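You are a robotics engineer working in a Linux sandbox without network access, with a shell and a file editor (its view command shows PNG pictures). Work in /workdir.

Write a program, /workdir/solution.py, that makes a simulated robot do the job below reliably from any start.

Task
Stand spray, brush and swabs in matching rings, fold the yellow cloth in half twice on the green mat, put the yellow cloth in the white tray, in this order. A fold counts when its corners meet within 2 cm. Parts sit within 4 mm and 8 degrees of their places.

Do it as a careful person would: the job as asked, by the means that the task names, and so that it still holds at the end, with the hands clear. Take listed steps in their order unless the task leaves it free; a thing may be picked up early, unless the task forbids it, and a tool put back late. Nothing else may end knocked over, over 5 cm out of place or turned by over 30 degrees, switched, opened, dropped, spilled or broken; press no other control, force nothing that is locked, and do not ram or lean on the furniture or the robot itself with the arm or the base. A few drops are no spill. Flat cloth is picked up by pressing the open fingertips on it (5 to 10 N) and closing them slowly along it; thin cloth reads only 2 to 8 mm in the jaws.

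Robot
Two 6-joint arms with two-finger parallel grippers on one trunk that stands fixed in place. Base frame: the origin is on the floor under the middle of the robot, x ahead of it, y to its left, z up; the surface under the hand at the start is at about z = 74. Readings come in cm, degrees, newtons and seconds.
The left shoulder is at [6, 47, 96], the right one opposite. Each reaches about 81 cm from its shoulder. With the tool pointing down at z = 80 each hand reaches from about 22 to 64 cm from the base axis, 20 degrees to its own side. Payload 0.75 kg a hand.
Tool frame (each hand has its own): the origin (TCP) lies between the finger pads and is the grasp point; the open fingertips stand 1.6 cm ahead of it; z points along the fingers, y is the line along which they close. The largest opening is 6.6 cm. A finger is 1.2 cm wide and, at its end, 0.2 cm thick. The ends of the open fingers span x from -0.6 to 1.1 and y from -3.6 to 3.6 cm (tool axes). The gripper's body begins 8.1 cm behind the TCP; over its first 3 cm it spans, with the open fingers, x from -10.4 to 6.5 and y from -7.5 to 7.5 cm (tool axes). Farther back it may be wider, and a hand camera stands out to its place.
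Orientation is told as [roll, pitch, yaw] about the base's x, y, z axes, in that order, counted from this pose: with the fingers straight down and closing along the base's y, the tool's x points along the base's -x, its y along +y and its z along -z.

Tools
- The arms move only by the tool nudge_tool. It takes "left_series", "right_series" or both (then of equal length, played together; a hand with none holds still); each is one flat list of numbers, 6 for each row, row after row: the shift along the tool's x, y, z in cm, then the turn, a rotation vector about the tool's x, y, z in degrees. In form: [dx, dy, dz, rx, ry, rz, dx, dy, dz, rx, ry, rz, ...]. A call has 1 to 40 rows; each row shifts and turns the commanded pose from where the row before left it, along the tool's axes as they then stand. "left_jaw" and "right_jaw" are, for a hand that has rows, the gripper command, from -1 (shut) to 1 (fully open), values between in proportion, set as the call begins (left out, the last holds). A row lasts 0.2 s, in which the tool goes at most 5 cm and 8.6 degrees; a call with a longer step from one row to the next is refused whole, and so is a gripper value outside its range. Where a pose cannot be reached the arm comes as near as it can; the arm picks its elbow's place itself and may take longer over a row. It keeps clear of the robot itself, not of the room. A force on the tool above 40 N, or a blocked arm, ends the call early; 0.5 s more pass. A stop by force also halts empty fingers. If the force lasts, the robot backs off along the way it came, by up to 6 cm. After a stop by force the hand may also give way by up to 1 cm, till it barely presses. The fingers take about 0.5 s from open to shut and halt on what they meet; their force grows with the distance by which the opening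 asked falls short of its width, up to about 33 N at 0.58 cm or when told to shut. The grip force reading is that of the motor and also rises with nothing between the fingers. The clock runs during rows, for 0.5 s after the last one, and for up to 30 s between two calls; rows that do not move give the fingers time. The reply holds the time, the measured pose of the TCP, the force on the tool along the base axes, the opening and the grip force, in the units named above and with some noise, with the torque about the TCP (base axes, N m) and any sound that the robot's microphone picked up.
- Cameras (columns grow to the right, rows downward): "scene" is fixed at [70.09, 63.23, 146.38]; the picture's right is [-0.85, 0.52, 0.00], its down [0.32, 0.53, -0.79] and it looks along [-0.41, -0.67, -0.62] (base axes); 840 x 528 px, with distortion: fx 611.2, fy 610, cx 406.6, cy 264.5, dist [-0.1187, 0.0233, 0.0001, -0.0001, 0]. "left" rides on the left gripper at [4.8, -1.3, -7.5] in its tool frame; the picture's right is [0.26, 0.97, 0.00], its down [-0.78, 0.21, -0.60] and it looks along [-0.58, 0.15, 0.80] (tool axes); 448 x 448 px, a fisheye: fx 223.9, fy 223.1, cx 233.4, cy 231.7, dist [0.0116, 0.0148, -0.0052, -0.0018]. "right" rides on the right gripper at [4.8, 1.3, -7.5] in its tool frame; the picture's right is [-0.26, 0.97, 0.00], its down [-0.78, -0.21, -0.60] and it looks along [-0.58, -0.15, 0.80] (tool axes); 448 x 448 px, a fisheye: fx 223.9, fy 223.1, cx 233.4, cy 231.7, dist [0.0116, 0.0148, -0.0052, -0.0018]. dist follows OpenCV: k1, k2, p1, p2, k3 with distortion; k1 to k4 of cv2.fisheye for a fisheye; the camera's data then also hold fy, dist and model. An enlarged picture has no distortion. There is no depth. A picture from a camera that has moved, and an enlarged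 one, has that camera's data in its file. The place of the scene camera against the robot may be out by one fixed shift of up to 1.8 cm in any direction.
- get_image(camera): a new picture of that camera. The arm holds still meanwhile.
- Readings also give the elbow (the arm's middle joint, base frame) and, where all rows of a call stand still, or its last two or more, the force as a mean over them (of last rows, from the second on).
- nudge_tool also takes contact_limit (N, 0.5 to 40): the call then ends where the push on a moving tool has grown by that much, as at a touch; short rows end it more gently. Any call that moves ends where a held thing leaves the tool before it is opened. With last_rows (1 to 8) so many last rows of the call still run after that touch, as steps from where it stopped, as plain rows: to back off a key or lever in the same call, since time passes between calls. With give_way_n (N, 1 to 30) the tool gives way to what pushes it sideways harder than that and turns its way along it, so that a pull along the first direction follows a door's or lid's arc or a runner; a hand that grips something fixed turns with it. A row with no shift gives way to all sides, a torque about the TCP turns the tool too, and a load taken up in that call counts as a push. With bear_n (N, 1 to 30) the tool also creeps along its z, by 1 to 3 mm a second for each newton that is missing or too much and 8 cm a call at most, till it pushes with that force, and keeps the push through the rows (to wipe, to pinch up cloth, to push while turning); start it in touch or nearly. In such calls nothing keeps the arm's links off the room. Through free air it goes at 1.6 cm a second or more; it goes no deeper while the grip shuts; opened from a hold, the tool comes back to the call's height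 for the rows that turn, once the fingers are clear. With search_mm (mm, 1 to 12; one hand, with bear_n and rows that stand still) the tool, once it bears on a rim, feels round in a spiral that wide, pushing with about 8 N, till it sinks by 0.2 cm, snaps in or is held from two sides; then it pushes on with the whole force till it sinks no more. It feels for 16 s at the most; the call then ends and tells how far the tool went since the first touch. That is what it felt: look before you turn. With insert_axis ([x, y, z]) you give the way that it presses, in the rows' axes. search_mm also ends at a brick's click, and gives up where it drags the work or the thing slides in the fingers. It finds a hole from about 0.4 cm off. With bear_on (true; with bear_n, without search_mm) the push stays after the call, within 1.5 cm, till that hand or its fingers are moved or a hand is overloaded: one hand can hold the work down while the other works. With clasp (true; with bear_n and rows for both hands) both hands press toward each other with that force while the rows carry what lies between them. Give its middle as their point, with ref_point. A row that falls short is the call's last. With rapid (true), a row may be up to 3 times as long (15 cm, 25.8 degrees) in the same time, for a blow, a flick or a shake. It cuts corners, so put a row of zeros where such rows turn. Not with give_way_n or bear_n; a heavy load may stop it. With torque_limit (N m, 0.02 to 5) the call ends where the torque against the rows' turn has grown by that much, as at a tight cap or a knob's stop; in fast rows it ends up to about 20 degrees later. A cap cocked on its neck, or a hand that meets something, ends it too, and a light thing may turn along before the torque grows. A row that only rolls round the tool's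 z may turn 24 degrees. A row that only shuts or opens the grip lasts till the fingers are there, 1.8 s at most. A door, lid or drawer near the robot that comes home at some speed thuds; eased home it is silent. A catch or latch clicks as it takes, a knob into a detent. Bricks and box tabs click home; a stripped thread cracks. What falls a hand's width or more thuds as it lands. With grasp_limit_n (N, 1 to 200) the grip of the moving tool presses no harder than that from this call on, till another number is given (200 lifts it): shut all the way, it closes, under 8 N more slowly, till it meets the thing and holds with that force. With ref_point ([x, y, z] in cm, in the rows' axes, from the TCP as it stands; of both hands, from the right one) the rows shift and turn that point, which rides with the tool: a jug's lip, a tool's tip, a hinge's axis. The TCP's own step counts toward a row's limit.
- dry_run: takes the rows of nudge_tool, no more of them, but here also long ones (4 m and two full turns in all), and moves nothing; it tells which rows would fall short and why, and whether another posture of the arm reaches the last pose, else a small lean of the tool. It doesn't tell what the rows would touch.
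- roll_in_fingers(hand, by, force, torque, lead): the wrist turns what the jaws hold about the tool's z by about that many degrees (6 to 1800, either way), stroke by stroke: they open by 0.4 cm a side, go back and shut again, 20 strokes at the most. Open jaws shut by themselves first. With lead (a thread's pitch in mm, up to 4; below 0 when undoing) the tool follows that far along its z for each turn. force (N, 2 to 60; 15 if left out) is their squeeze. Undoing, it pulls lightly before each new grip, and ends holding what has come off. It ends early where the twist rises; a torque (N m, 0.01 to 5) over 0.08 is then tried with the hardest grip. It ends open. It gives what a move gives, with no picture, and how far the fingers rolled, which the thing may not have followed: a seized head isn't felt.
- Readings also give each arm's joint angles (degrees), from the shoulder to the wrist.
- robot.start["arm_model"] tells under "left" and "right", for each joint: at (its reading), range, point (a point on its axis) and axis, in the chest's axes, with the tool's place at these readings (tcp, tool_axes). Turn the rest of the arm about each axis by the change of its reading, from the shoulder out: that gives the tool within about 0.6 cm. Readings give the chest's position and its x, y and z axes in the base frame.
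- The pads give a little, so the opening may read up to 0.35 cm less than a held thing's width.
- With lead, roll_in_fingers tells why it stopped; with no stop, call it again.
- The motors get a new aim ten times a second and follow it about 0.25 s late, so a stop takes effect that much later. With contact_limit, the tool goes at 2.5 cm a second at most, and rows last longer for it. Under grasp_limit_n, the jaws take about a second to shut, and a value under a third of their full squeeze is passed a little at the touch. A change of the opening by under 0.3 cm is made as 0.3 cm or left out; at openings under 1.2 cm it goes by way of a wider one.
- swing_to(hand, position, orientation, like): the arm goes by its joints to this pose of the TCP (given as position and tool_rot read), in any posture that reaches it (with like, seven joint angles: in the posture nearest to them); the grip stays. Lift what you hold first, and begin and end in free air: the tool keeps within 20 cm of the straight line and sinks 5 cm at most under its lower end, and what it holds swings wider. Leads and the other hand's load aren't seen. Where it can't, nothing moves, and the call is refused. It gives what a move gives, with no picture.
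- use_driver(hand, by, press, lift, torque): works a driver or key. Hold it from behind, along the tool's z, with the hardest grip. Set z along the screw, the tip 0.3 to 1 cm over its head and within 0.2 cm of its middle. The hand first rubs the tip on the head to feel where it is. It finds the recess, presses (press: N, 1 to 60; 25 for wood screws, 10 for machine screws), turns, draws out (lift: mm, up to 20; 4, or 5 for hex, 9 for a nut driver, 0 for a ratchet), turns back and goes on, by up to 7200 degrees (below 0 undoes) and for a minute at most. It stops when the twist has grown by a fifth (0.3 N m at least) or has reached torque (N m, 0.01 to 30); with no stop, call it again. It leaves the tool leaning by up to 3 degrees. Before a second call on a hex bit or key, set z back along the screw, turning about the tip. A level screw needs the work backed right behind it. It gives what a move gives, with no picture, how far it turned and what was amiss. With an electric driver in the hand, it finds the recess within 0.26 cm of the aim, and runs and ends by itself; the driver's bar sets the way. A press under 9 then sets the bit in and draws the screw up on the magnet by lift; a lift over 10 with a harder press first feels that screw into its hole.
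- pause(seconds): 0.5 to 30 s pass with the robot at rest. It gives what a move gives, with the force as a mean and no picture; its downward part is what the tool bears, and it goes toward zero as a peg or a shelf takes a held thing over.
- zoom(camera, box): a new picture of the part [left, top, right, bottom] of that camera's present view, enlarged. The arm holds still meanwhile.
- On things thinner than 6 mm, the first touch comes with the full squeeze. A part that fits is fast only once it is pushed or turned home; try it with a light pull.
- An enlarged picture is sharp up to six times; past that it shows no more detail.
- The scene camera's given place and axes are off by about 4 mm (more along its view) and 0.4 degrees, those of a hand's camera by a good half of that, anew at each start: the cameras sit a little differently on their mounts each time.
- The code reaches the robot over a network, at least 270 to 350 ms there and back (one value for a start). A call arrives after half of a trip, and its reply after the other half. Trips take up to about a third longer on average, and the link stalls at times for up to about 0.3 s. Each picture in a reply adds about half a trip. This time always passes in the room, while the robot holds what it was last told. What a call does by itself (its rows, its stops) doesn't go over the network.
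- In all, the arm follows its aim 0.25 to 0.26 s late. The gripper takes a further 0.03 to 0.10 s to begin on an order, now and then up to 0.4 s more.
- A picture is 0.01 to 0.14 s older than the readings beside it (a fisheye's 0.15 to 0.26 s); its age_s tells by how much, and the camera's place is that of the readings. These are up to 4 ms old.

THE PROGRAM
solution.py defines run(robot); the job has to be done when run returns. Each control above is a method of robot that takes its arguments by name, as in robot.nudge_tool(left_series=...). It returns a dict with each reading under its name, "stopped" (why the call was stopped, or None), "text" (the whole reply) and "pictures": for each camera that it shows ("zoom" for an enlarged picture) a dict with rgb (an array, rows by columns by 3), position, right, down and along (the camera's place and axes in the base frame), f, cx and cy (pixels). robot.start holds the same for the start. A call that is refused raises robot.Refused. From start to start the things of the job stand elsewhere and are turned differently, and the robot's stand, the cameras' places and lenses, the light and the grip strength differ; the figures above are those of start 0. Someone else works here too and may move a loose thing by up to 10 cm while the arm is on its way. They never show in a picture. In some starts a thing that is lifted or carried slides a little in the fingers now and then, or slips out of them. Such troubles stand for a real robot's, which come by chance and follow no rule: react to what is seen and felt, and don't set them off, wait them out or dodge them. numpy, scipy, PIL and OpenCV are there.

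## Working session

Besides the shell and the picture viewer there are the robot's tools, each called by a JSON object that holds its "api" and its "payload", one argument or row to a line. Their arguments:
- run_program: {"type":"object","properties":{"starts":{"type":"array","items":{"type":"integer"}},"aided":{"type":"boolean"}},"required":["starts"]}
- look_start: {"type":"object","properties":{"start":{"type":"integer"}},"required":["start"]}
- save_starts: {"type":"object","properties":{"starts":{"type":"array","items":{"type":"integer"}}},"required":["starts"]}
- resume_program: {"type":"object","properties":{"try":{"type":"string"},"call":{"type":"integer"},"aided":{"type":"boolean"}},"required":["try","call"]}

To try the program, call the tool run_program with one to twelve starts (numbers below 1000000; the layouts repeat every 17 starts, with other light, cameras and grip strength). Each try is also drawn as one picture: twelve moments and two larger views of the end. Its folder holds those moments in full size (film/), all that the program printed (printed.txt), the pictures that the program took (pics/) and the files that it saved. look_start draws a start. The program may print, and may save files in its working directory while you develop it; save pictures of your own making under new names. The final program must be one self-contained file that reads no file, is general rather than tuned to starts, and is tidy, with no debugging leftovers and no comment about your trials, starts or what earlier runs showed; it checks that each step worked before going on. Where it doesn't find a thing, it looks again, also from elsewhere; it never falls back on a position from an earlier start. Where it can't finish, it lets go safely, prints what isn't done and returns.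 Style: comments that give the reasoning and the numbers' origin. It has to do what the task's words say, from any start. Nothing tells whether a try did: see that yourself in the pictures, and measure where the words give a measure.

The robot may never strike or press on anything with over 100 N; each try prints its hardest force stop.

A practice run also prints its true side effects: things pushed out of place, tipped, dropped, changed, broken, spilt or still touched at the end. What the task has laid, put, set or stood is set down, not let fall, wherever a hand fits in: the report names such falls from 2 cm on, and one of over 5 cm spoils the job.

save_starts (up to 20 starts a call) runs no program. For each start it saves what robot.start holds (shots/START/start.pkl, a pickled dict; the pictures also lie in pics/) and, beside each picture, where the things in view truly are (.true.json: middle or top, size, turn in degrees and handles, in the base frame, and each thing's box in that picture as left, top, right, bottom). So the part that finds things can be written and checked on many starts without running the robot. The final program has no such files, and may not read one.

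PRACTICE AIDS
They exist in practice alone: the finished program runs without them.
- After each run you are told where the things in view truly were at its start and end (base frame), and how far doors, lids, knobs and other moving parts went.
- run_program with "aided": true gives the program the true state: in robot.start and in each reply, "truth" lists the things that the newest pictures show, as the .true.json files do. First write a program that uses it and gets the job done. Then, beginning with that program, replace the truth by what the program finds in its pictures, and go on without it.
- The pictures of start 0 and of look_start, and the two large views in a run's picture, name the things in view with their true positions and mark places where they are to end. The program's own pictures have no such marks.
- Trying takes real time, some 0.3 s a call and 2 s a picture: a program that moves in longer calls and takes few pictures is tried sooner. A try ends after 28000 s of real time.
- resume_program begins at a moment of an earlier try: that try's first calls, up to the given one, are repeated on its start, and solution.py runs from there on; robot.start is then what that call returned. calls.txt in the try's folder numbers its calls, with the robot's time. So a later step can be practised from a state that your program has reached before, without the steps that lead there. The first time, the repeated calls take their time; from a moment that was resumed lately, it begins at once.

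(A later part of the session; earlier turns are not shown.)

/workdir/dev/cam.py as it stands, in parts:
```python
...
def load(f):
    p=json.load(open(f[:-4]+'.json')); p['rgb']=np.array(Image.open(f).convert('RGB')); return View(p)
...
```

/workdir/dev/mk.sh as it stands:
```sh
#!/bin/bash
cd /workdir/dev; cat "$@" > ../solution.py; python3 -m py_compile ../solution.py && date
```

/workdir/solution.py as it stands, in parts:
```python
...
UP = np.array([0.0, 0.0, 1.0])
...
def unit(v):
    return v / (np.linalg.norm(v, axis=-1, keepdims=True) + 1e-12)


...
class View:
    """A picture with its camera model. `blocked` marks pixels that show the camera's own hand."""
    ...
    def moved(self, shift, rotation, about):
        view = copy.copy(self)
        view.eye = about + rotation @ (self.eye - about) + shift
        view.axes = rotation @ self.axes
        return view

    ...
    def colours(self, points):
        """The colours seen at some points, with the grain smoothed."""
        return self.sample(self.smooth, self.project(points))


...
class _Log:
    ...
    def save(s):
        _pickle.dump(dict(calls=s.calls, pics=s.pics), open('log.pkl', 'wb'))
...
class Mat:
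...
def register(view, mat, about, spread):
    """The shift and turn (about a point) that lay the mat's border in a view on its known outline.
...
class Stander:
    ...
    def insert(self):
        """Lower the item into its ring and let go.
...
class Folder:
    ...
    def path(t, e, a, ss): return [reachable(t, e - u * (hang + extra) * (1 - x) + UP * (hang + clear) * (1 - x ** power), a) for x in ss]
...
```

View /tmp/m.png

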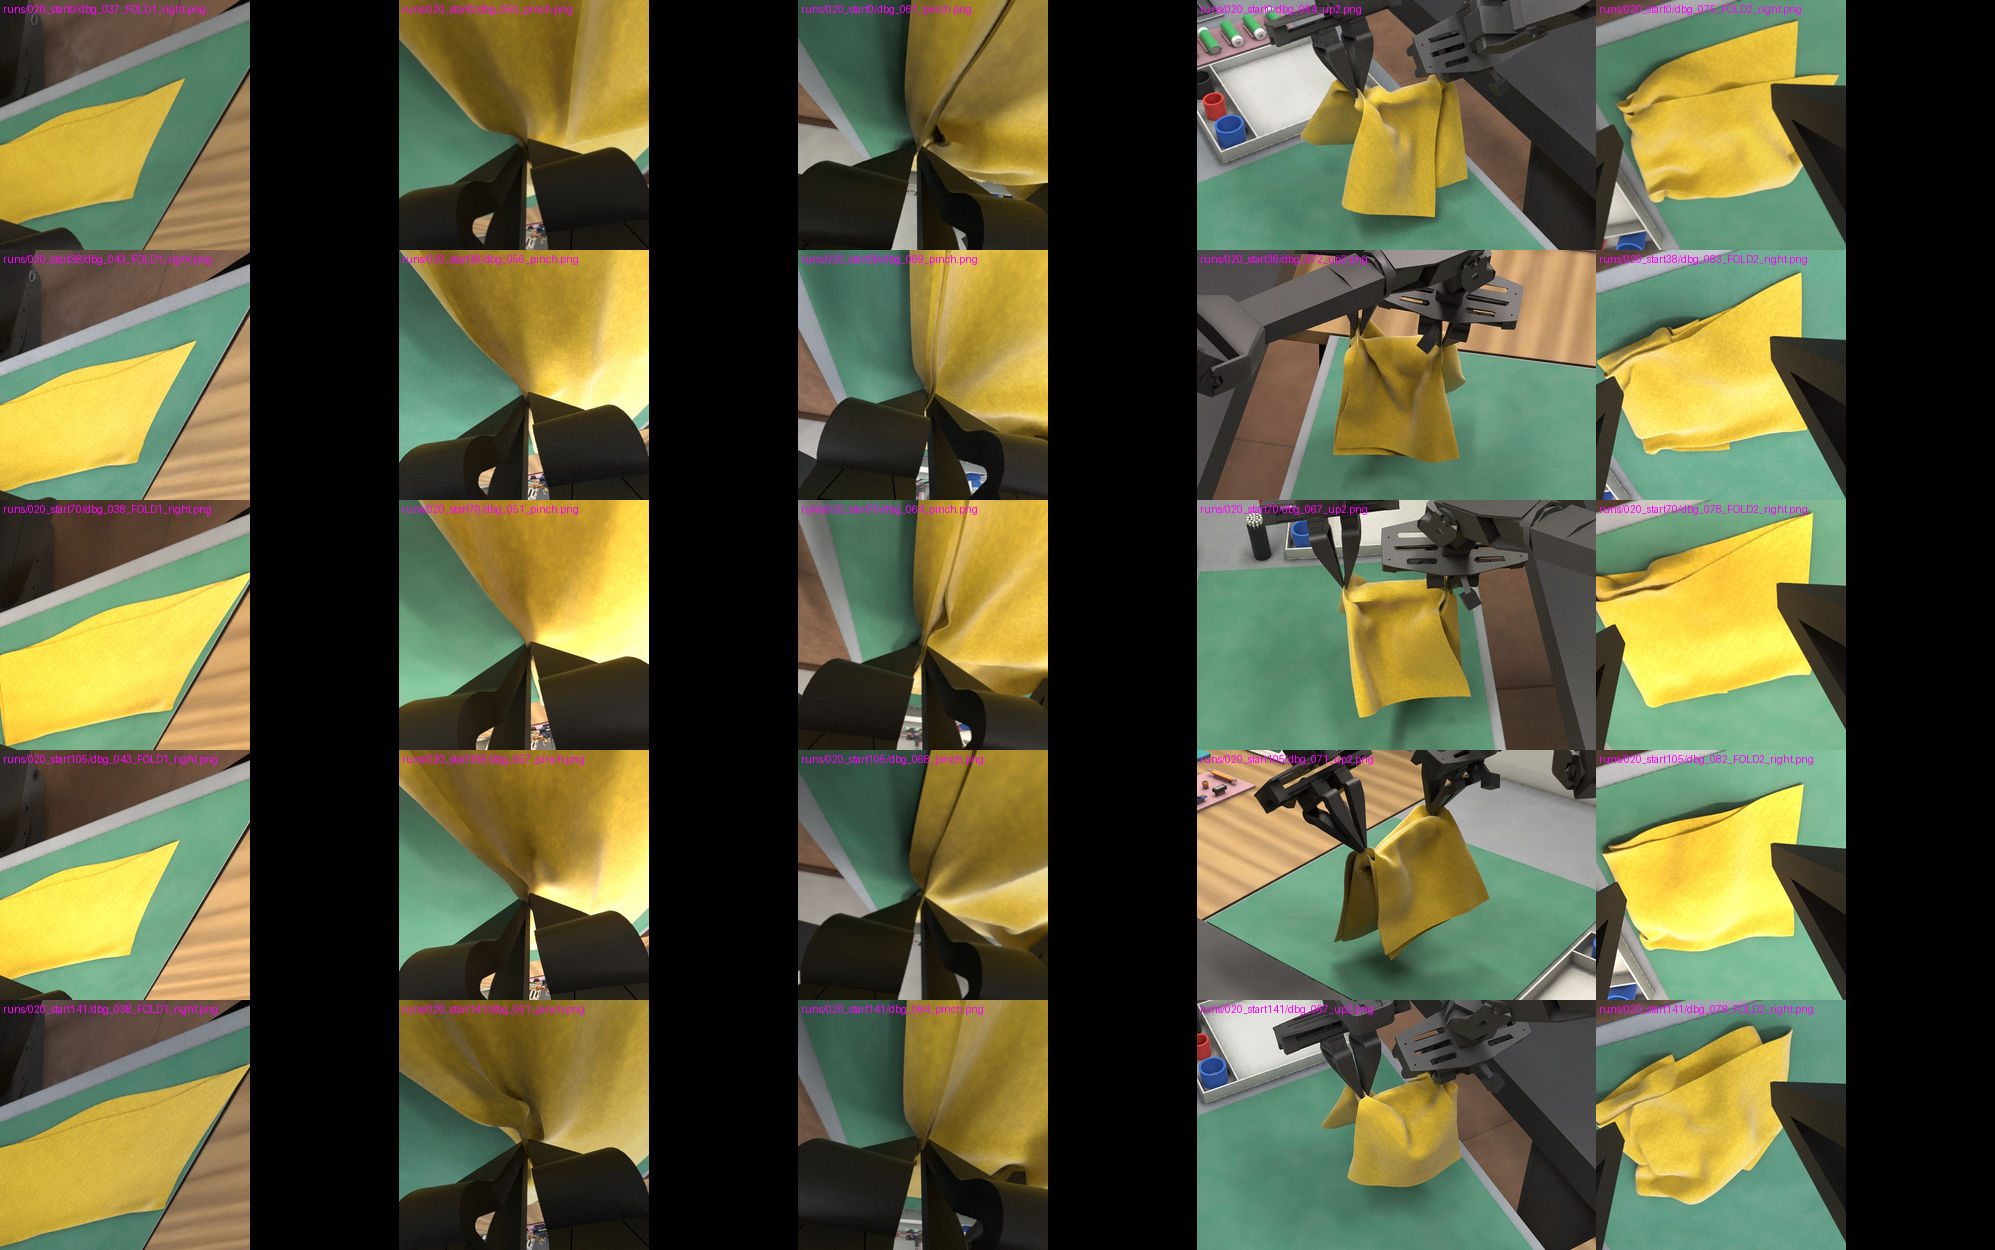

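```bash
cd /workdir; cat > dev/t11.py <<'E'
import sys,pickle,json,glob; sys.path.insert(0,'/workdir')
from solution import *
from PIL import Image
ims=[]
for s in range(17):
    st=pickle.load(open(f'shots/{s}/start.pkl','rb')); v=View(st['pictures']['scene'])
    f=glob.glob(f'shots/{s}/pics/*scene*.true.json') or glob.glob(f'shots/{s}/*scene*.true.json')
    t=json.load(open(f[0])); t=t if isinstance(t,list) else t.get('things',t); o={x['name']:x for x in t}
    mat=Mat(np.array(o['green mat'].get('top') or o['green mat']['centre']),0); v=v.moved(*register(v,mat,v.eye,(2,0.5))[:2],v.eye)
    c=np.array(o['yellow cloth']['own_corners']); m=c.mean(0); a=unit(c[3]+c[2]-c[0]-c[1]); l=np.cross(UP,a)
    g=np.arange(19,-19,-0.15); pts=m+g[:,None,None]*a+g[None,:,None]*l
    ims.append(v.colours(pts).astype(np.uint8))
ims.append(ims[0]*0)
Image.fromarray(np.vstack([np.hstack(ims[i:i+6]) for i in (0,6,12)])).save('/tmp/m.png')
E
python3 dev/t11.py
```

```text
(no output)
```

View /tmp/m.png

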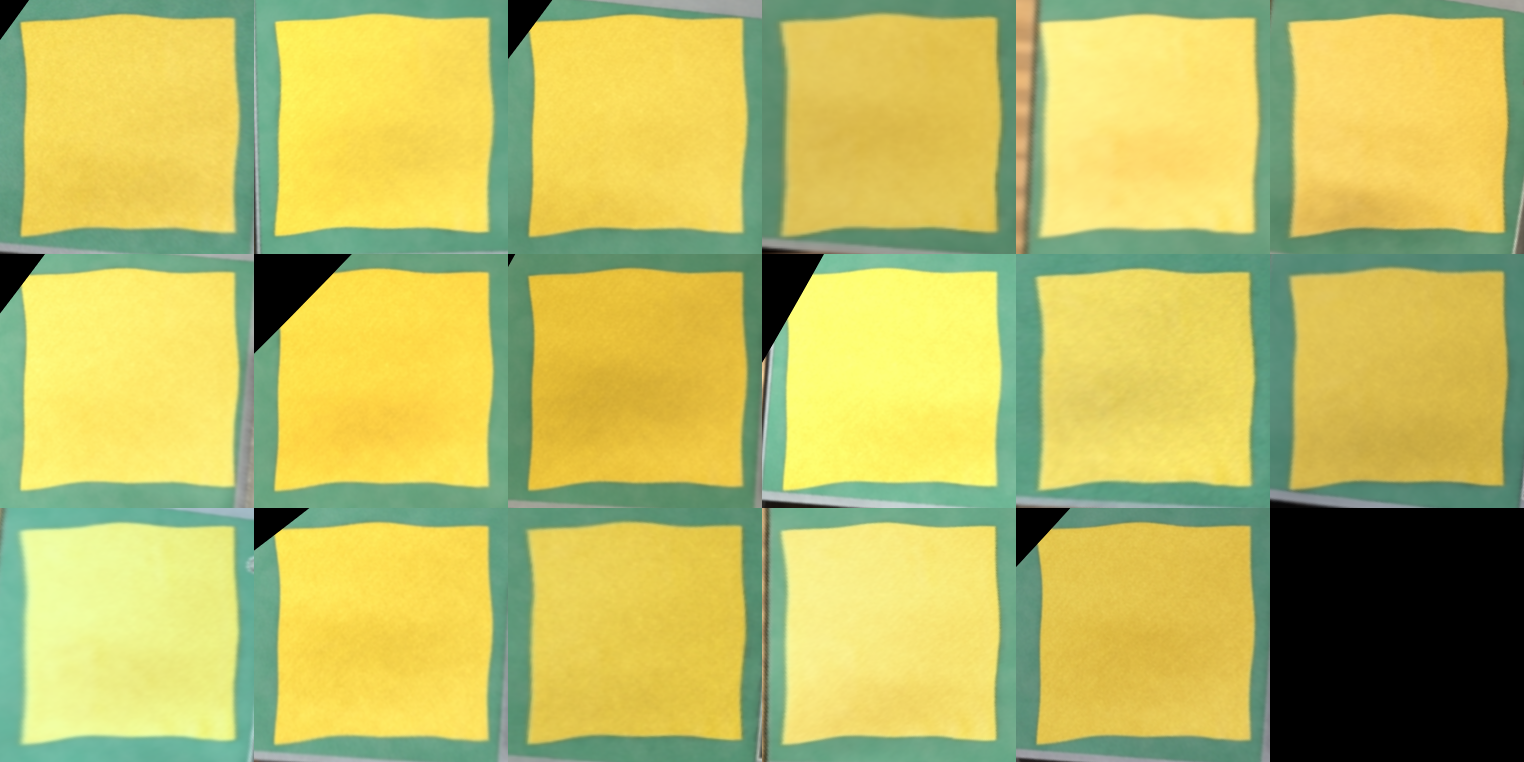

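```bash
cd /workdir/src; ls -la; wc -l *.py; cat mk.sh; cat x_hang.py
```

```text
total 124
drwxr-xr-x 3 agent agent  4096 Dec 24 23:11 .
drwxr-xr-x 9 agent agent  4096 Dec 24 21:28 ..
-rw-r--r-- 1 agent agent  6652 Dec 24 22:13 a_base.py
-rw-r--r-- 1 agent agent 10479 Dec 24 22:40 b_rig.py
-rw-r--r-- 1 agent agent  5890 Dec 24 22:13 c_mat.py
-rw-r--r-- 1 agent agent 13698 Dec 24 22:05 d_solids.py
-rw-r--r-- 1 agent agent  3952 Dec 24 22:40 dbg.py
-rw-r--r-- 1 agent agent  5955 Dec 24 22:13 e_bench.py
-rw-r--r-- 1 agent agent 12549 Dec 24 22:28 f_items.py
-rw-r--r-- 1 agent agent  8472 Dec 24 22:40 g_cloth.py
-rwxr-xr-x 1 agent agent   118 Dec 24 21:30 mk.sh
drwxr-xr-x 2 agent agent  4096 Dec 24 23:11 old
-rw-r--r-- 1 agent agent 10535 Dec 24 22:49 x_fold.py
-rw-r--r-- 1 agent agent  6132 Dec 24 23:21 x_hang.py
-rw-r--r-- 1 agent agent   396 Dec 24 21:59 z_items.py
  168 a_base.py
  205 b_rig.py
  110 c_mat.py
  268 d_solids.py
   60 dbg.py
  119 e_bench.py
  233 f_items.py
  175 g_cloth.py
  153 x_fold.py
   94 x_hang.py
   12 z_items.py
 1597 total
#!/bin/bash
cd /workdir/src; cat a_base.py dbg.py "$@" > ../solution.py; python3 -m py_compile ../solution.py && date
def CLOTH(rig, tag, hands=(), pts=None, m=4):
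    for h in hands:
        v = rig.look(h); z = rig.enlarge(h, v, [h.pose[0] + h.pose[1][:, 2] * 1.3] if pts is None else [pts[h]], m); LOG.image(z.rgb, tag.strip() + '_' + h.name); LOG.keep(tag.strip() + '_' + h.name, v, z)
    if not hands: rig.look()
    c = np.array(TRUE('yellow cloth')); t = LOG.truth['yellow cloth']
    P(tag, 'c', t['centre'], 'top', t['top_z'], 'c0', c[0], '3-0', (c[3] - c[0]).round(1), '2-1', (c[2] - c[1]).round(1), '0-1', (c[0] - c[1]).round(1), 'max %.1f' % max(length(a - b) for a in c for b in c))
    return c

def SCENE(rig, tag, point, m=18):
    v = rig.look(); LOG.image(rig.enlarge(None, v, [point], m).rgb, tag); CLOTH(rig, '  ' + tag)


def reachable(t, point, axes):
    radial = bearing(point - t.hand.shoulder)
    for lean in range(0, 50):
        pose = t.pose(point, turn(heading(radial - 90) * lean) @ axes)
        if length(t.hand.elbow_and_wrist(t.hand.as_read(pose))[1] - t.hand.shoulder) < 58.6: break
    return pose

def nip(F, hand, middle, along, w, force, mode):
    rig = F.rig
    for attempt in range(3):
        t = Touch(hand, at_height(middle - along * w / 2, MAT_TOP + LAYER), along)
        F.hover([t], 4, w); F.press(t, force, w); p0 = t.point
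        if mode == 'slow':
            for _ in range(3):
                if not rig.stay([hand], 12, jaws={hand: 0}, grasp_limit_n=6, **t.bearing_down(force)): break
        else:
            for o in list(np.arange(w - 1.2, 1.2, -1.2)) + [0]: rig.stay([hand], 2, jaws={hand: o}, grasp_limit_n=SQUEEZE, **t.bearing_down(force))
        g = hand.opening
        rig.stay([hand], 3, jaws={hand: 0}, grasp_limit_n=200)
        P('NIP', hand.name, attempt, g, hand.opening, level(p0 - middle), level(t.point - middle))
        if hand.opening > 0.12:
            F.lift(t, 1); return t
        rig.stay([hand], 2, jaws={hand: 3}); F.lift(t, 3)
    raise Trouble('no nip')

def pinch(F, hand, rim, out, d, layers, lean=0, roll=3, least=0.12):
    rig = F.rig; w = d + 1.4
    for attempt in range(3):
        t = Touch(hand, at_height(rim - out * d, MAT_TOP + layers * LAYER * 0.7), out, roll + (0, -1.5, 1.5)[attempt], lean)
        F.hover([t], 4, w); F.press(t, 7, w); p0 = t.spot
        F.work_jaws(t, list(np.arange(w - 1, 1.2, -1)) + [0], 7)
        rig.stay([hand], 2, jaws={hand: 0}, grasp_limit_n=200)
        P('PINCHED', hand.name, attempt, t.lean, hand.opening, level(p0 - rim + out * d), level(t.point - t.spot))
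        if hand.opening > least:
            F.lift(t, 1.5); v = rig.look(hand); LOG.image(rig.enlarge(hand, v, [t.point], 6).rgb, 'pinch'); return t
        rig.stay([hand], 2, jaws={hand: 2}); F.lift(t, 3)
    raise Trouble('no pinch')

def lay(F, ts, ends, yaw, u, hang, extra, power, tag, clear=1.0):
    rig = F.rig; high = ends[0][2] + hang + clear; axes = [turn(UP * yaw) @ t.axes for t in ts]; starts = [t.point for t in ts]
    rig.move({t.hand: [reachable(t, at_height(p, z), t.axes) for z in np.linspace(p[2], high, 5)] for t, p in zip(ts, starts)}, step=1.2, hold=1)
    SCENE(rig, 'up' + tag, np.mean([t.point for t in ts], 0) - UP * 6, 15)
    P('  gaps', *[t.hand.opening for t in ts])
    rig.move({t.hand: [reachable(t, at_height(p + (e - u * (hang + extra) - p) * x, high), turn(UP * yaw * x) @ t.axes) for x in np.linspace(0.25, 1, 4)] for t, e, p in zip(ts, ends, starts)}, step=1.5, hold=1)
    s = np.linspace(0, 1, 13)
    def path(t, e, a, ss): return [reachable(t, e - u * (hang + extra) * (1 - x) + UP * (hang + clear) * (1 - x ** power), a) for x in ss]
    rig.move({t.hand: path(t, e, a, s[1:]) for t, e, a in zip(ts, ends, axes)}, step=1.2, hold=1)
    CLOTH(rig, '  down' + tag)
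    rig.stay([t.hand for t in ts], 2, jaws={t.hand: 2.4 for t in ts})
    rig.move({t.hand: [reachable(t, t.point + UP * 5, t.hand.pose[1])] for t in ts}, step=1.0)

def run(robot):
    robot = LOG.wrap(robot)
    try:
        V = dict(w1=(4.8, 6.0)[VAR % 2], mode=('slow', 'steps')[VAR // 2 % 2], inset=1.6, d2=(2.6, 3.4, 4.2)[VAR % 3], dS=(2.6, 3.4)[VAR // 6 % 2], pull=(0.3, 1.0)[VAR // 3 % 2]); P('V', V)
        bench = Bench(robot); bench.survey(); rig = bench.rig; mat = bench.mat
        F = Folder(bench); sheet = F.see(1); hands = rig.hands; L, R = hands
        away, left = heading(mat.yaw), heading(mat.yaw + 90); cs = sheet.corners
        mids = [(cs[0] + cs[3]) / 2 - sheet.left * V['inset'], (cs[1] + cs[2]) / 2 + sheet.left * V['inset']]
        ts = [nip(F, h, m, sheet.away, V['w1'], 7, V['mode']) for h, m in zip(hands, mids)]
        half = length(mids[0] - mids[1]) / 2; yaw = wrap(mat.yaw - bearing(ts[0].point - ts[1].point) + 90)
        centre = mat.middle + left * np.clip(2.5 - mat.middle[1], -4, 4)
        ends = [centre - away * 3.0 + left * half * h.side + UP * 0.6 for h in hands]
        lay(F, ts, ends, yaw, away, 16.1 - V['w1'] / 2, 5, 1.4, '1', 2.0)
        sheet = F.see(2); cs = sheet.corners; CLOTH(rig, 'FOLD1', [R], {R: sheet.middle}, 12)
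        def rim(a, b, out):
            m = (a + b) / 2; o = sheet.outline; near = o[np.abs((o - m) @ sheet.left) < 1.0]
            return m + out * ((near - m) @ out).max()
        N, S = rim(cs[0], cs[1], -sheet.away), rim(cs[2], cs[3], sheet.away)
        bench.travel({L: bench.parked(L)}, step=4.0)
        tS = pinch(F, R, S, sheet.away, V['dS'], 2, lean=26)
        tN = pinch(F, L, N, -sheet.away, V['d2'], 2, lean=26)
        ts = [tN, tS]; apart = level(tS.point - tN.point); half = (length(apart) + V['pull']) / 2
        end = at_height(sheet.middle, MAT_TOP + 1.0); end[1] = max(-9.0, mat.middle[1] - 17)
        lay(F, ts, [end - away * half, end + away * half], wrap(mat.yaw - bearing(apart)), -left, 15.0, 4.5, 1.4, '2', 2.0)
        rig.move({L: [reachable(tN, tN.point + [-2, 12, 10], tN.axes)]}); bench.travel({L: bench.parked(L)}, step=4.0)
        bench.travel({R: (at_height(end + left * 7 - away * 8, TABLE + 15), tool_axes(0))}, jaws={R: 6.6})
        CLOTH(rig, 'FOLD2', [R], {R: end + left * 7}, 11)
    except Exception as e:
        import traceback; P('TROUBLE', traceback.format_exc()[-700:])
    finally:
        LOG.save()
```

```bash
cd /workdir/src; cat a_base.py dbg.py b_rig.py
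```

```text
import copy

import cv2
import numpy as np
from scipy.spatial import cKDTree
from scipy.spatial.transform import Rotation

# Lengths are in cm and angles in degrees throughout. A pose is a pair (point, 3 x 3 axes).
UP = np.array([0.0, 0.0, 1.0])
FINGERS_DOWN = np.diag([-1.0, 1.0, -1.0])   # the tool's axes at roll = pitch = yaw = 0
TABLE = 74.0                                # the world's heights are counted from the table top
MAT_TOP, MAT_SIZE = TABLE + 0.2, 41.6       # measured on the mat


class Trouble(Exception):
    """A step could not be finished; the message says which."""


# ---------------------------------------------------------------- geometry

def unit(v):
    return v / (np.linalg.norm(v, axis=-1, keepdims=True) + 1e-12)


def length(v):
    return np.linalg.norm(v, axis=-1)


def turn(vector):
    return Rotation.from_rotvec(vector, degrees=True).as_matrix()


def turn_vector(matrix):
    return Rotation.from_matrix(matrix).as_rotvec(degrees=True)


def turn_between(a, b):
    """The shortest turn that takes direction a to direction b."""
    return turn(unit(np.cross(a, b)) * np.degrees(np.arccos(np.clip(unit(a) @ unit(b), -1, 1))))


def across(axis, toward):
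    """The direction square to an axis that lies nearest to another direction."""
    return unit(toward - (toward @ axis) * axis)


def heading(angle):
    return np.array([np.cos(np.radians(angle)), np.sin(np.radians(angle)), 0.0])


def bearing(v):
    return np.degrees(np.arctan2(v[1], v[0]))


def wrap(angle):
    return (angle + 180) % 360 - 180


def at_height(point, z):
    return np.array([point[0], point[1], z], float)


def tool_axes(yaw, lean=0.0, toward=None):
    """Fingers down, turned by yaw, their tips then leant toward a bearing (the yaw if none is given)."""
    toward = yaw if toward is None else toward
    return turn(heading(toward - 90) * lean) @ turn(UP * yaw) @ FINGERS_DOWN


def blend(a, b, share):
    """The pose that lies a share of the way from pose a to pose b."""
    return a[0] + share * (b[0] - a[0]), turn(share * turn_vector(b[1] @ a[1].T)) @ a[1]


# ---------------------------------------------------------------- cameras

class View:
    """A picture with its camera model. `blocked` marks pixels that show the camera's own hand."""

    def __init__(self, picture):
        self.rgb = picture["rgb"]
        self.eye = np.array(picture["position"], float)
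        axes = np.array([picture["right"], picture["down"], picture["along"]], float).T
        self.axes = Rotation.from_matrix(axes).as_matrix()
        self.f = np.array([picture["f"], picture.get("fy", picture["f"])], float)
        self.centre = np.array([picture["cx"], picture["cy"]], float)
        self.fisheye = picture.get("model") == "fisheye"
        self.dist = np.array(picture.get("dist", [0.0] * 5), float)
        self.size = np.array(self.rgb.shape[1::-1])
        self.blocked = np.zeros(self.rgb.shape[:2], np.uint8)
        self.smooth = cv2.GaussianBlur(self.rgb.astype(np.float32), (0, 0), 0.7)

    def moved(self, shift, rotation, about):
        view = copy.copy(self)
        view.eye = about + rotation @ (self.eye - about) + shift
        view.axes = rotation @ self.axes
        return view

    def _stretch(self, r):
        """The lens model's radial factor (OpenCV's; the tangential terms are under 0.1 px)."""
        k, r2 = self.dist, r * r
        if self.fisheye:
            return 1 + r2 * (k[0] + r2 * (k[1] + r2 * (k[2] + r2 * k[3])))
        return 1 + r2 * (k[0] + r2 * k[1])

    def project(self, points):
        local = (np.asarray(points) - self.eye) @ self.axes
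        side = length(local[..., :2]) + 1e-9
        angle = np.arctan2(side, local[..., 2])
        # Angles far outside the field of view are capped, where the lens polynomial would fold back.
        r = np.minimum(angle, 1.6) if self.fisheye else np.tan(np.minimum(angle, 1.0))
        return local[..., :2] * (r * self._stretch(r) / side)[..., None] * self.f + self.centre

    def rays(self, pixels):
        xy = (np.asarray(pixels, float) - self.centre) / self.f
        r = seen = length(xy) + 1e-9
        for _ in range(8):
            r = seen / self._stretch(r)
        angle = r if self.fisheye else np.arctan(r)
        local = np.concatenate([xy * (np.sin(angle) / seen)[..., None], np.cos(angle)[..., None]], -1)
        return local @ self.axes.T

    def on_level(self, pixels, z):
        rays = self.rays(pixels)
        return self.eye + rays * ((z - self.eye[2]) / np.minimum(rays[..., 2], -1e-3))[..., None]

    def sample(self, image, pixels):
        """Bilinear samples of an image, of this picture's size, at pixels of any shape."""
        flat = np.asarray(pixels, np.float32).reshape(-1, 2)
        # remap wants a map of under 32767 pixels a side, so the list is folded into rows.
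        rows = np.resize(flat, (len(flat) // 256 + 1, 256, 2)) if len(flat) else np.zeros((1, 256, 2), np.float32)
        values = cv2.remap(np.asarray(image, np.float32), rows[..., 0], rows[..., 1], cv2.INTER_LINEAR)
        return values.reshape(rows.shape[0] * 256, -1)[:len(flat)].reshape(pixels.shape[:-1] + image.shape[2:])

    def shows(self, points):
        pixels = self.project(points)
        inside = ((pixels > 3) & (pixels < self.size - 4)).all(-1)
        column, row = np.moveaxis(np.clip(pixels, 0, self.size - 1).astype(int), -1, 0)
        return inside & (self.blocked[row, column] == 0)

    def block(self, points, margin=0):
        """Mark the convex hull of some points as hidden, on a copy of the mask."""
        hull = cv2.convexHull(np.clip(self.project(points), -3000, 3000).astype(np.int32))
        self.blocked = cv2.fillConvexPoly(self.blocked.copy(), hull, 1)
        if margin:
            cv2.polylines(self.blocked, [hull], True, 1, 2 * int(margin))

    def colours(self, points):
        """The colours seen at some points, with the grain smoothed."""
        return self.sample(self.smooth, self.project(points))


def hsv(rgb):
    values = np.asarray(rgb, np.float32).reshape(-1, 1, 3) / 255
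    return np.moveaxis((cv2.cvtColor(values, cv2.COLOR_RGB2HSV) if len(values) else values).reshape(rgb.shape), -1, 0)


def is_green(rgb):
    """The mat has hue 137 to 162 and saturation 0.3 to 0.45; the table's saturation is under 0.18."""
    hue, saturation, value = hsv(rgb)
    return (hue > 115) & (hue < 180) & (saturation > 0.22) & (value > 0.22)


def is_yellow(rgb):
    """The cloth has hue 42 to 61 and saturation 0.45 to 0.76; wood lies under hue 38."""
    hue, saturation, value = hsv(rgb)
    return (hue > 38) & (hue < 75) & (saturation > 0.3) & (value > 0.4)


import os as _os, re as _re, pickle as _pickle
from PIL import Image as _Image
np.set_printoptions(precision=2, suppress=True, linewidth=200)
_m = _re.findall(r'start(\d+)', _os.getcwd())
START = int(_m[0]) if _m else -1
VAR = START // 17
class _Log:
    def __init__(s): s.f = open('out.txt', 'w') if _m else None; s.calls = []; s.n = 0; s.pics = []; s.truth = {}; s.clock = 0; s.ims = []
    def wrap(s, robot):
        log = s
        class W:
            def __getattr__(w, k):
                a = getattr(robot, k)
                if k in ('start', 'Refused'): return a
                def f(**kw):
                    r = a(**kw); log.n += 1; log.clock = r.get('clock', log.clock); log.see(r); return r
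                return f
        s.see(robot.start); return W()
    def see(s, r):
        for t in r.get('truth') or []: s.truth[t['name'] + ('_top' if 'top' in t else '')] = t
    def call(s, rig, aims, reply, options):
        s.calls.append(dict(n=s.n, opt=dict(options), stopped=reply['stopped'], clock=reply['clock'], **{h.name: dict(aim=h.aim, read=h.read, joints=reply[h.name + '_joint angles'], slack=h.slack, moved=h in aims, gap=h.opening, F=reply[h.name + '_wrist_force']) for h in rig.hands}))
        extra = [l for l in reply['text'].split('\n') if l and not _re.match('(clock|left_|right_|chest|left joints|right joints|truth)', l)]
        if extra or reply['stopped']: P('   text:', reply['stopped'], extra)
    def picture(s, rig, hand, view):
        s.pics.append(dict(n=s.n, cam=hand.name if hand else 'scene', off=(hand.shift, hand.rotation, hand.read[0]) if hand else rig.scene_error, pose=hand.pose if hand else None, gap=hand.opening if hand else None))
    drawing = False
    def edges(s, view, points, seen, good, first):
        if first: s.e = []
        s.e.append((view, points, seen, good))
    def draw(s, H):
        s.cov = np.linalg.inv(H)
        if not s.drawing: return
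        last = s.e[-len(s.e) // 7:]
        for view in {id(e[0]): e[0] for e in last}.values():
            U = np.concatenate([view.project(e[1]) for e in last if e[0] is view]); S = np.concatenate([e[2] for e in last if e[0] is view]); G = np.concatenate([e[3] for e in last if e[0] is view])
            if not S.any(): continue
            a = np.maximum(U[S].min(0) - 15, 0).astype(int); b = np.minimum(U[S].max(0) + 15, view.size).astype(int); z = 300 / max(b - a)
            m = cv2.resize(view.rgb[a[1]:b[1], a[0]:b[0]], None, fx=z, fy=z, interpolation=cv2.INTER_CUBIC)
            for u, sn, g in zip(U, S, G): cv2.circle(m, tuple(((u - a + .5) * z).astype(int).tolist()), 1, (0, 255, 0) if g else (255, 0, 255) if sn else (255, 255, 0), -1)
            s.k = getattr(s, 'k', 0) + 1; cv2.putText(m, str(s.n), (2, 12), 0, .45, (255, 255, 0)); s.image(m, '%03d' % s.k)
    def keep(s, tag, *views, **extra):
        if _m: _pickle.dump(dict(views=[{k: v for k, v in w.__dict__.items() if k != 'smooth'} for w in views], truth=s.truth.get('yellow cloth'), **extra), open(f'keep_{s.n:03d}_{tag}.pkl', 'wb'))
    def save(s):
        _pickle.dump(dict(calls=s.calls, pics=s.pics), open('log.pkl', 'wb'))
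    def image(s, m, tag=''):
        if _m: _Image.fromarray(m).save(f'dbg_{s.n:03d}_{tag}.png')
        else: s.ims.append(m)
LOG = _Log()
def P(*a): print(f'#{LOG.n} t={LOG.clock:.0f}', *a, file=LOG.f, flush=True)
def SHOW(tag, *hands):
    for h in hands:
        p, R = h.pose; P(tag, h.name[0], p, Rotation.from_matrix(R @ FINGERS_DOWN).as_euler('xyz', degrees=True).round(1), 'gap', h.opening, 'lag', h.aim[0] - h.read[0], 'F', LOG.calls[-1][h.name]['F'])
def TRUE(name):
    t = LOG.truth.get(name); return None if t is None else (t.get('own_corners') or (t.get('centre'), t.get('tilt')))

def SHOWMISS(poses):
    P('  miss', *[x for h, p in poses.items() for x in (h.name[0], p[0] - h.pose[0], turn_vector(p[1] @ h.pose[1].T).round(1))])
NAMES = dict(spray='screen spray', brush='dust brush', swabs='swab tube')

# ---------------------------------------------------------------- the robot

FULL_OPENING = 6.6
TIP = 1.6            # the fingertips stand this far ahead of the TCP
# Friction lets each joint rest anywhere within so many degrees of its aim (measured with small steps).
DEAD_BAND = np.array([0.14, 1.05, 0.42, 0.12, 0.23, 0.12])
SAG = 0.033          # degrees that the shoulder hangs lower for each further cm of reach (measured)


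def finger_corners(opening, side):
    """Corners of one finger in the tool frame: a wedge that widens from its tip to 5.2 by 2.7 cm."""
    levels = ((TIP, 0.6, 0.0, 0.3), (-3.5, 2.7, 0.0, 2.7), (-8.1, 2.3, 0.0, 2.7))
    return np.array([[x, side * (opening / 2 + y), z]
                     for z, half, *faces in levels for x in (-half, half) for y in faces])


class Hand:
    """One hand: its readings, its arm's geometry, and how far it truly lies from where it is read.

    The true pose differs from the read one by a shift and a turn about the TCP that change only slowly
    with the posture, so they are kept from one look of the hand's camera to the next.
    """

    def __init__(self, name, start):
        self.name = name
        self.side = 1 if name == "left" else -1
        model = start["arm_model"][name]
        chain = np.array([model["point"][k] for k in (1, 3, 5)] + [model["tcp"]], float)
        self.shoulder = start["chest position"] + chain[0] @ start["chest axes"]
        self.upper_arm, self.forearm, self.wrist_to_tcp = length(np.diff(chain, axis=0))
        self.shift, self.rotation = np.zeros(3), np.eye(3)
        self.slack = np.zeros(6)   # where each joint's aim lies in its dead band
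        self.note(start)
        self.anchor()

    def note(self, reply):
        angles = Rotation.from_euler("xyz", reply[self.name + "_tool_rot"], degrees=True)
        self.read = np.array(reply[self.name + "_position"], float), angles.as_matrix() @ FINGERS_DOWN
        self.opening = reply[self.name + "_finger_gap"]

    @property
    def pose(self):
        return self.read[0] + self.shift, self.rotation @ self.read[1]

    def as_read(self, pose):
        return pose[0] - self.shift, self.rotation.T @ pose[1]

    def correct(self, shift, rotation):
        self.shift, self.rotation = self.shift + shift, rotation @ self.rotation

    def elbow_and_wrist(self, read):
        wrist = read[0] - self.wrist_to_tcp * read[1][:, 2]
        span = wrist - self.shoulder
        along = (length(span) + (self.upper_arm ** 2 - self.forearm ** 2) / length(span)) / 2
        rise = np.sqrt(max(self.upper_arm ** 2 - along ** 2, 4.0))
        return self.shoulder + along * unit(span) + rise * across(unit(span), UP), wrist

    def reaches(self, pose):
        """Within reach with 1.2 cm to spare, and with the wrist bent: a straight one spins the forearm."""
        read = self.as_read(pose)
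        elbow, wrist = self.elbow_and_wrist(read)
        return (length(wrist - self.shoulder) < self.upper_arm + self.forearm - 1.2
                and unit(wrist - elbow) @ read[1][:, 2] < np.cos(np.radians(20)))

    def jacobian(self, read):
        """How the tool shifts and turns for one degree of each of the six joints."""
        elbow, wrist = self.elbow_and_wrist(read)
        hinge, forearm, tool = unit(np.cross(UP, wrist - self.shoulder)), unit(wrist - elbow), read[1][:, 2]
        axes = np.array([UP, hinge, hinge, forearm, unit(np.cross(forearm, tool)), tool])
        pivots = np.array([self.shoulder, self.shoulder, elbow, wrist, wrist, wrist])
        return np.c_[np.radians(np.cross(axes, read[0] - pivots)), axes].T

    def joint_steps(self, start, end):
        """The joints' steps between two near poses (damped, for a stretched arm)."""
        jacobian = self.jacobian(end)
        step = np.r_[end[0] - start[0], turn_vector(end[1] @ start[1].T)]
        return np.linalg.solve(jacobian.T @ jacobian + 1e-4 * np.eye(6), jacobian.T @ step)

    def aim_for(self, read):
        """The command under which the arm, with its present slack, rests at a pose."""
        lag = self.slack.copy()
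        lag[1] -= SAG * (length((read[0] - self.shoulder)[:2]) - 30)
        step = self.jacobian(read) @ lag
        return read[0] + step[:3], turn(step[3:]) @ read[1]

    def lead(self, start, end):
        """The command for a short step: each joint that has to move is aimed across its dead band first."""
        # The factor lets a step of a tenth of the band ask for all of it, yet ignores the readings' noise.
        self.slack = np.clip(self.slack + 20 * self.joint_steps(start, end), -DEAD_BAND, DEAD_BAND)
        return self.aim_for(end)

    def anchor(self):
        """Count further steps from where the hand has got to."""
        self.goal, self.aim = self.read, self.aim_for(self.read)


def steps_between(starts, ends, step, angle):
    """Several hands' moves, cut into as many equal steps as the longest needs."""
    count = max(max(length(b[0] - a[0]) / step, length(turn_vector(b[1] @ a[1].T)) / angle, 1)
                for a, b in zip(starts, ends))
    count = int(np.ceil(count))
    return [[blend(a, b, (k + 1) / count) for a, b in zip(starts, ends)] for k in range(count)]


class Rig:
    """The robot's controls, in true poses."""

    def __init__(self, robot):
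        self.robot = robot
        self.left, self.right = self.hands = Hand("left", robot.start), Hand("right", robot.start)
        self.scene_error = np.zeros(3), np.eye(3)

    def play(self, hands, stages, jaws=None, hold=0, **options):
        """Lead the commanded poses through stages (one pose a hand). Returns why it was stopped, or None."""
        rows = []
        for stage in stages:
            for aims in steps_between([hand.aim for hand in hands], stage, 4.9, 8.4):   # the limits of a row
                rows.append([np.r_[(aim[0] - hand.aim[0]) @ hand.aim[1], turn_vector(hand.aim[1].T @ aim[1])]
                             for hand, aim in zip(hands, aims)])
                for hand, aim in zip(hands, aims):
                    hand.aim = aim
        rows = np.array(rows + [np.zeros((len(hands), 6))] * hold).round(4)
        for hand, opening in (jaws or {}).items():
            options[hand.name + "_jaw"] = float(np.clip(2 * opening / FULL_OPENING - 1, -1, 1))
        for first in range(0, len(rows), 40):
            series = {hand.name + "_series": rows[first:first + 40, k].ravel().tolist() for k, hand in enumerate(hands)}
            reply = self.robot.nudge_tool(**series, **options)
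            for hand in self.hands:
                hand.note(reply)
            LOG.call(self, hands, reply, options)  # dbg
            if reply["stopped"]:
                for hand in hands:
                    # A stop makes the measured pose the commanded one.
                    hand.goal, hand.aim, hand.slack = hand.read, hand.read, np.zeros(6)
                break
        return reply["stopped"]

    def move(self, paths, step=3.0, pressing=False, **options):
        """Take hands through lists of true poses, `step` cm to a row of 0.2 s.

        With `pressing`, what a hand falls short is kept as a push, and the next move goes on from the goal.
        """
        hands = list(paths)
        last, stages = [hand.goal for hand in hands], []
        for poses in zip(*paths.values()):
            for reads in steps_between(last, [hand.as_read(pose) for hand, pose in zip(hands, poses)], step, 6.5):
                stages.append([hand.lead(a, b) for hand, a, b in zip(hands, last, reads)])
                last = reads
        for hand, goal in zip(hands, last):
            hand.goal = goal
        stopped = self.play(hands, stages, **options)
        if not (pressing or stopped):
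            for hand in hands:
                hand.anchor()
        return stopped

    def stay(self, hands, rows, **options):
        return self.play(hands, [[hand.aim for hand in hands]], hold=rows - 1, **options)

    def push(self, shifts, rows, **options):
        """Shift the commands of hands that touch something, so that they keep their push."""
        self.play(list(shifts), [[(hand.aim[0] + shift * (k + 1) / rows, hand.aim[1]) for hand, shift in shifts.items()]
                                 for k in range(rows)], **options)

    def ease(self, hands):
        """Take a push back without moving."""
        for hand in hands:
            hand.goal = hand.read
        self.move({hand: [hand.pose] for hand in hands}, hold=1)

    def look(self, hand=None, box=None):
        """A picture from a hand's camera or the scene camera, whole or enlarged, in its true place."""
        camera = hand.name if hand else "scene"
        if box is None:
            view = View(self.robot.get_image(camera=camera)["pictures"][camera])
        else:
            view = View(self.robot.zoom(camera=camera, box=box)["pictures"]["zoom"])
        LOG.picture(self, hand, view)  # dbg
        if hand is None:
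            return view.moved(*self.scene_error, view.eye)
        view = view.moved(hand.shift, hand.rotation, hand.read[0])
        point, axes = hand.pose
        for side in (1, -1):
            corners = finger_corners(hand.opening, side)
            # Points along all chords, since a fisheye bends the finger's edges.
            chords = corners[:, None, None] + np.linspace(0, 1, 5)[:, None] * (corners - corners[:, None])[:, :, None]
            chords = chords.reshape(-1, 3)
            view.block(point + chords[chords[:, 2] > -6] @ axes.T, margin=0.02 * view.f[0])
        if view.fisheye:
            pixels = np.dstack(np.meshgrid(*map(np.arange, view.size)))
            # The lens shows 61 degrees to each side, and the gripper's body fills what looks backward.
            rays = view.rays(pixels)
            view.blocked |= (rays @ view.axes[:, 2] < np.cos(np.radians(61))) | (rays @ axes[:, 2] < 0.1)
        return view

    def enlarge(self, hand, whole, points, margin):
        """An enlarged picture of some points, with a margin in cm; `whole` is the camera's present view."""
        pixels = whole.project(points)
        middle = (pixels.min(0) + pixels.max(0)) / 2
        half = np.ptp(pixels, axis=0) / 2 + margin * whole.f / length(np.mean(points, 0) - whole.eye)
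        half = whole.size * np.clip((half / whole.size).max(), 1 / 12, 1 / 3)   # sharp up to six times
        middle = np.clip(middle, half, whole.size - half)
        return self.look(hand, [int(x) for x in np.r_[middle - half, middle + half]])
```

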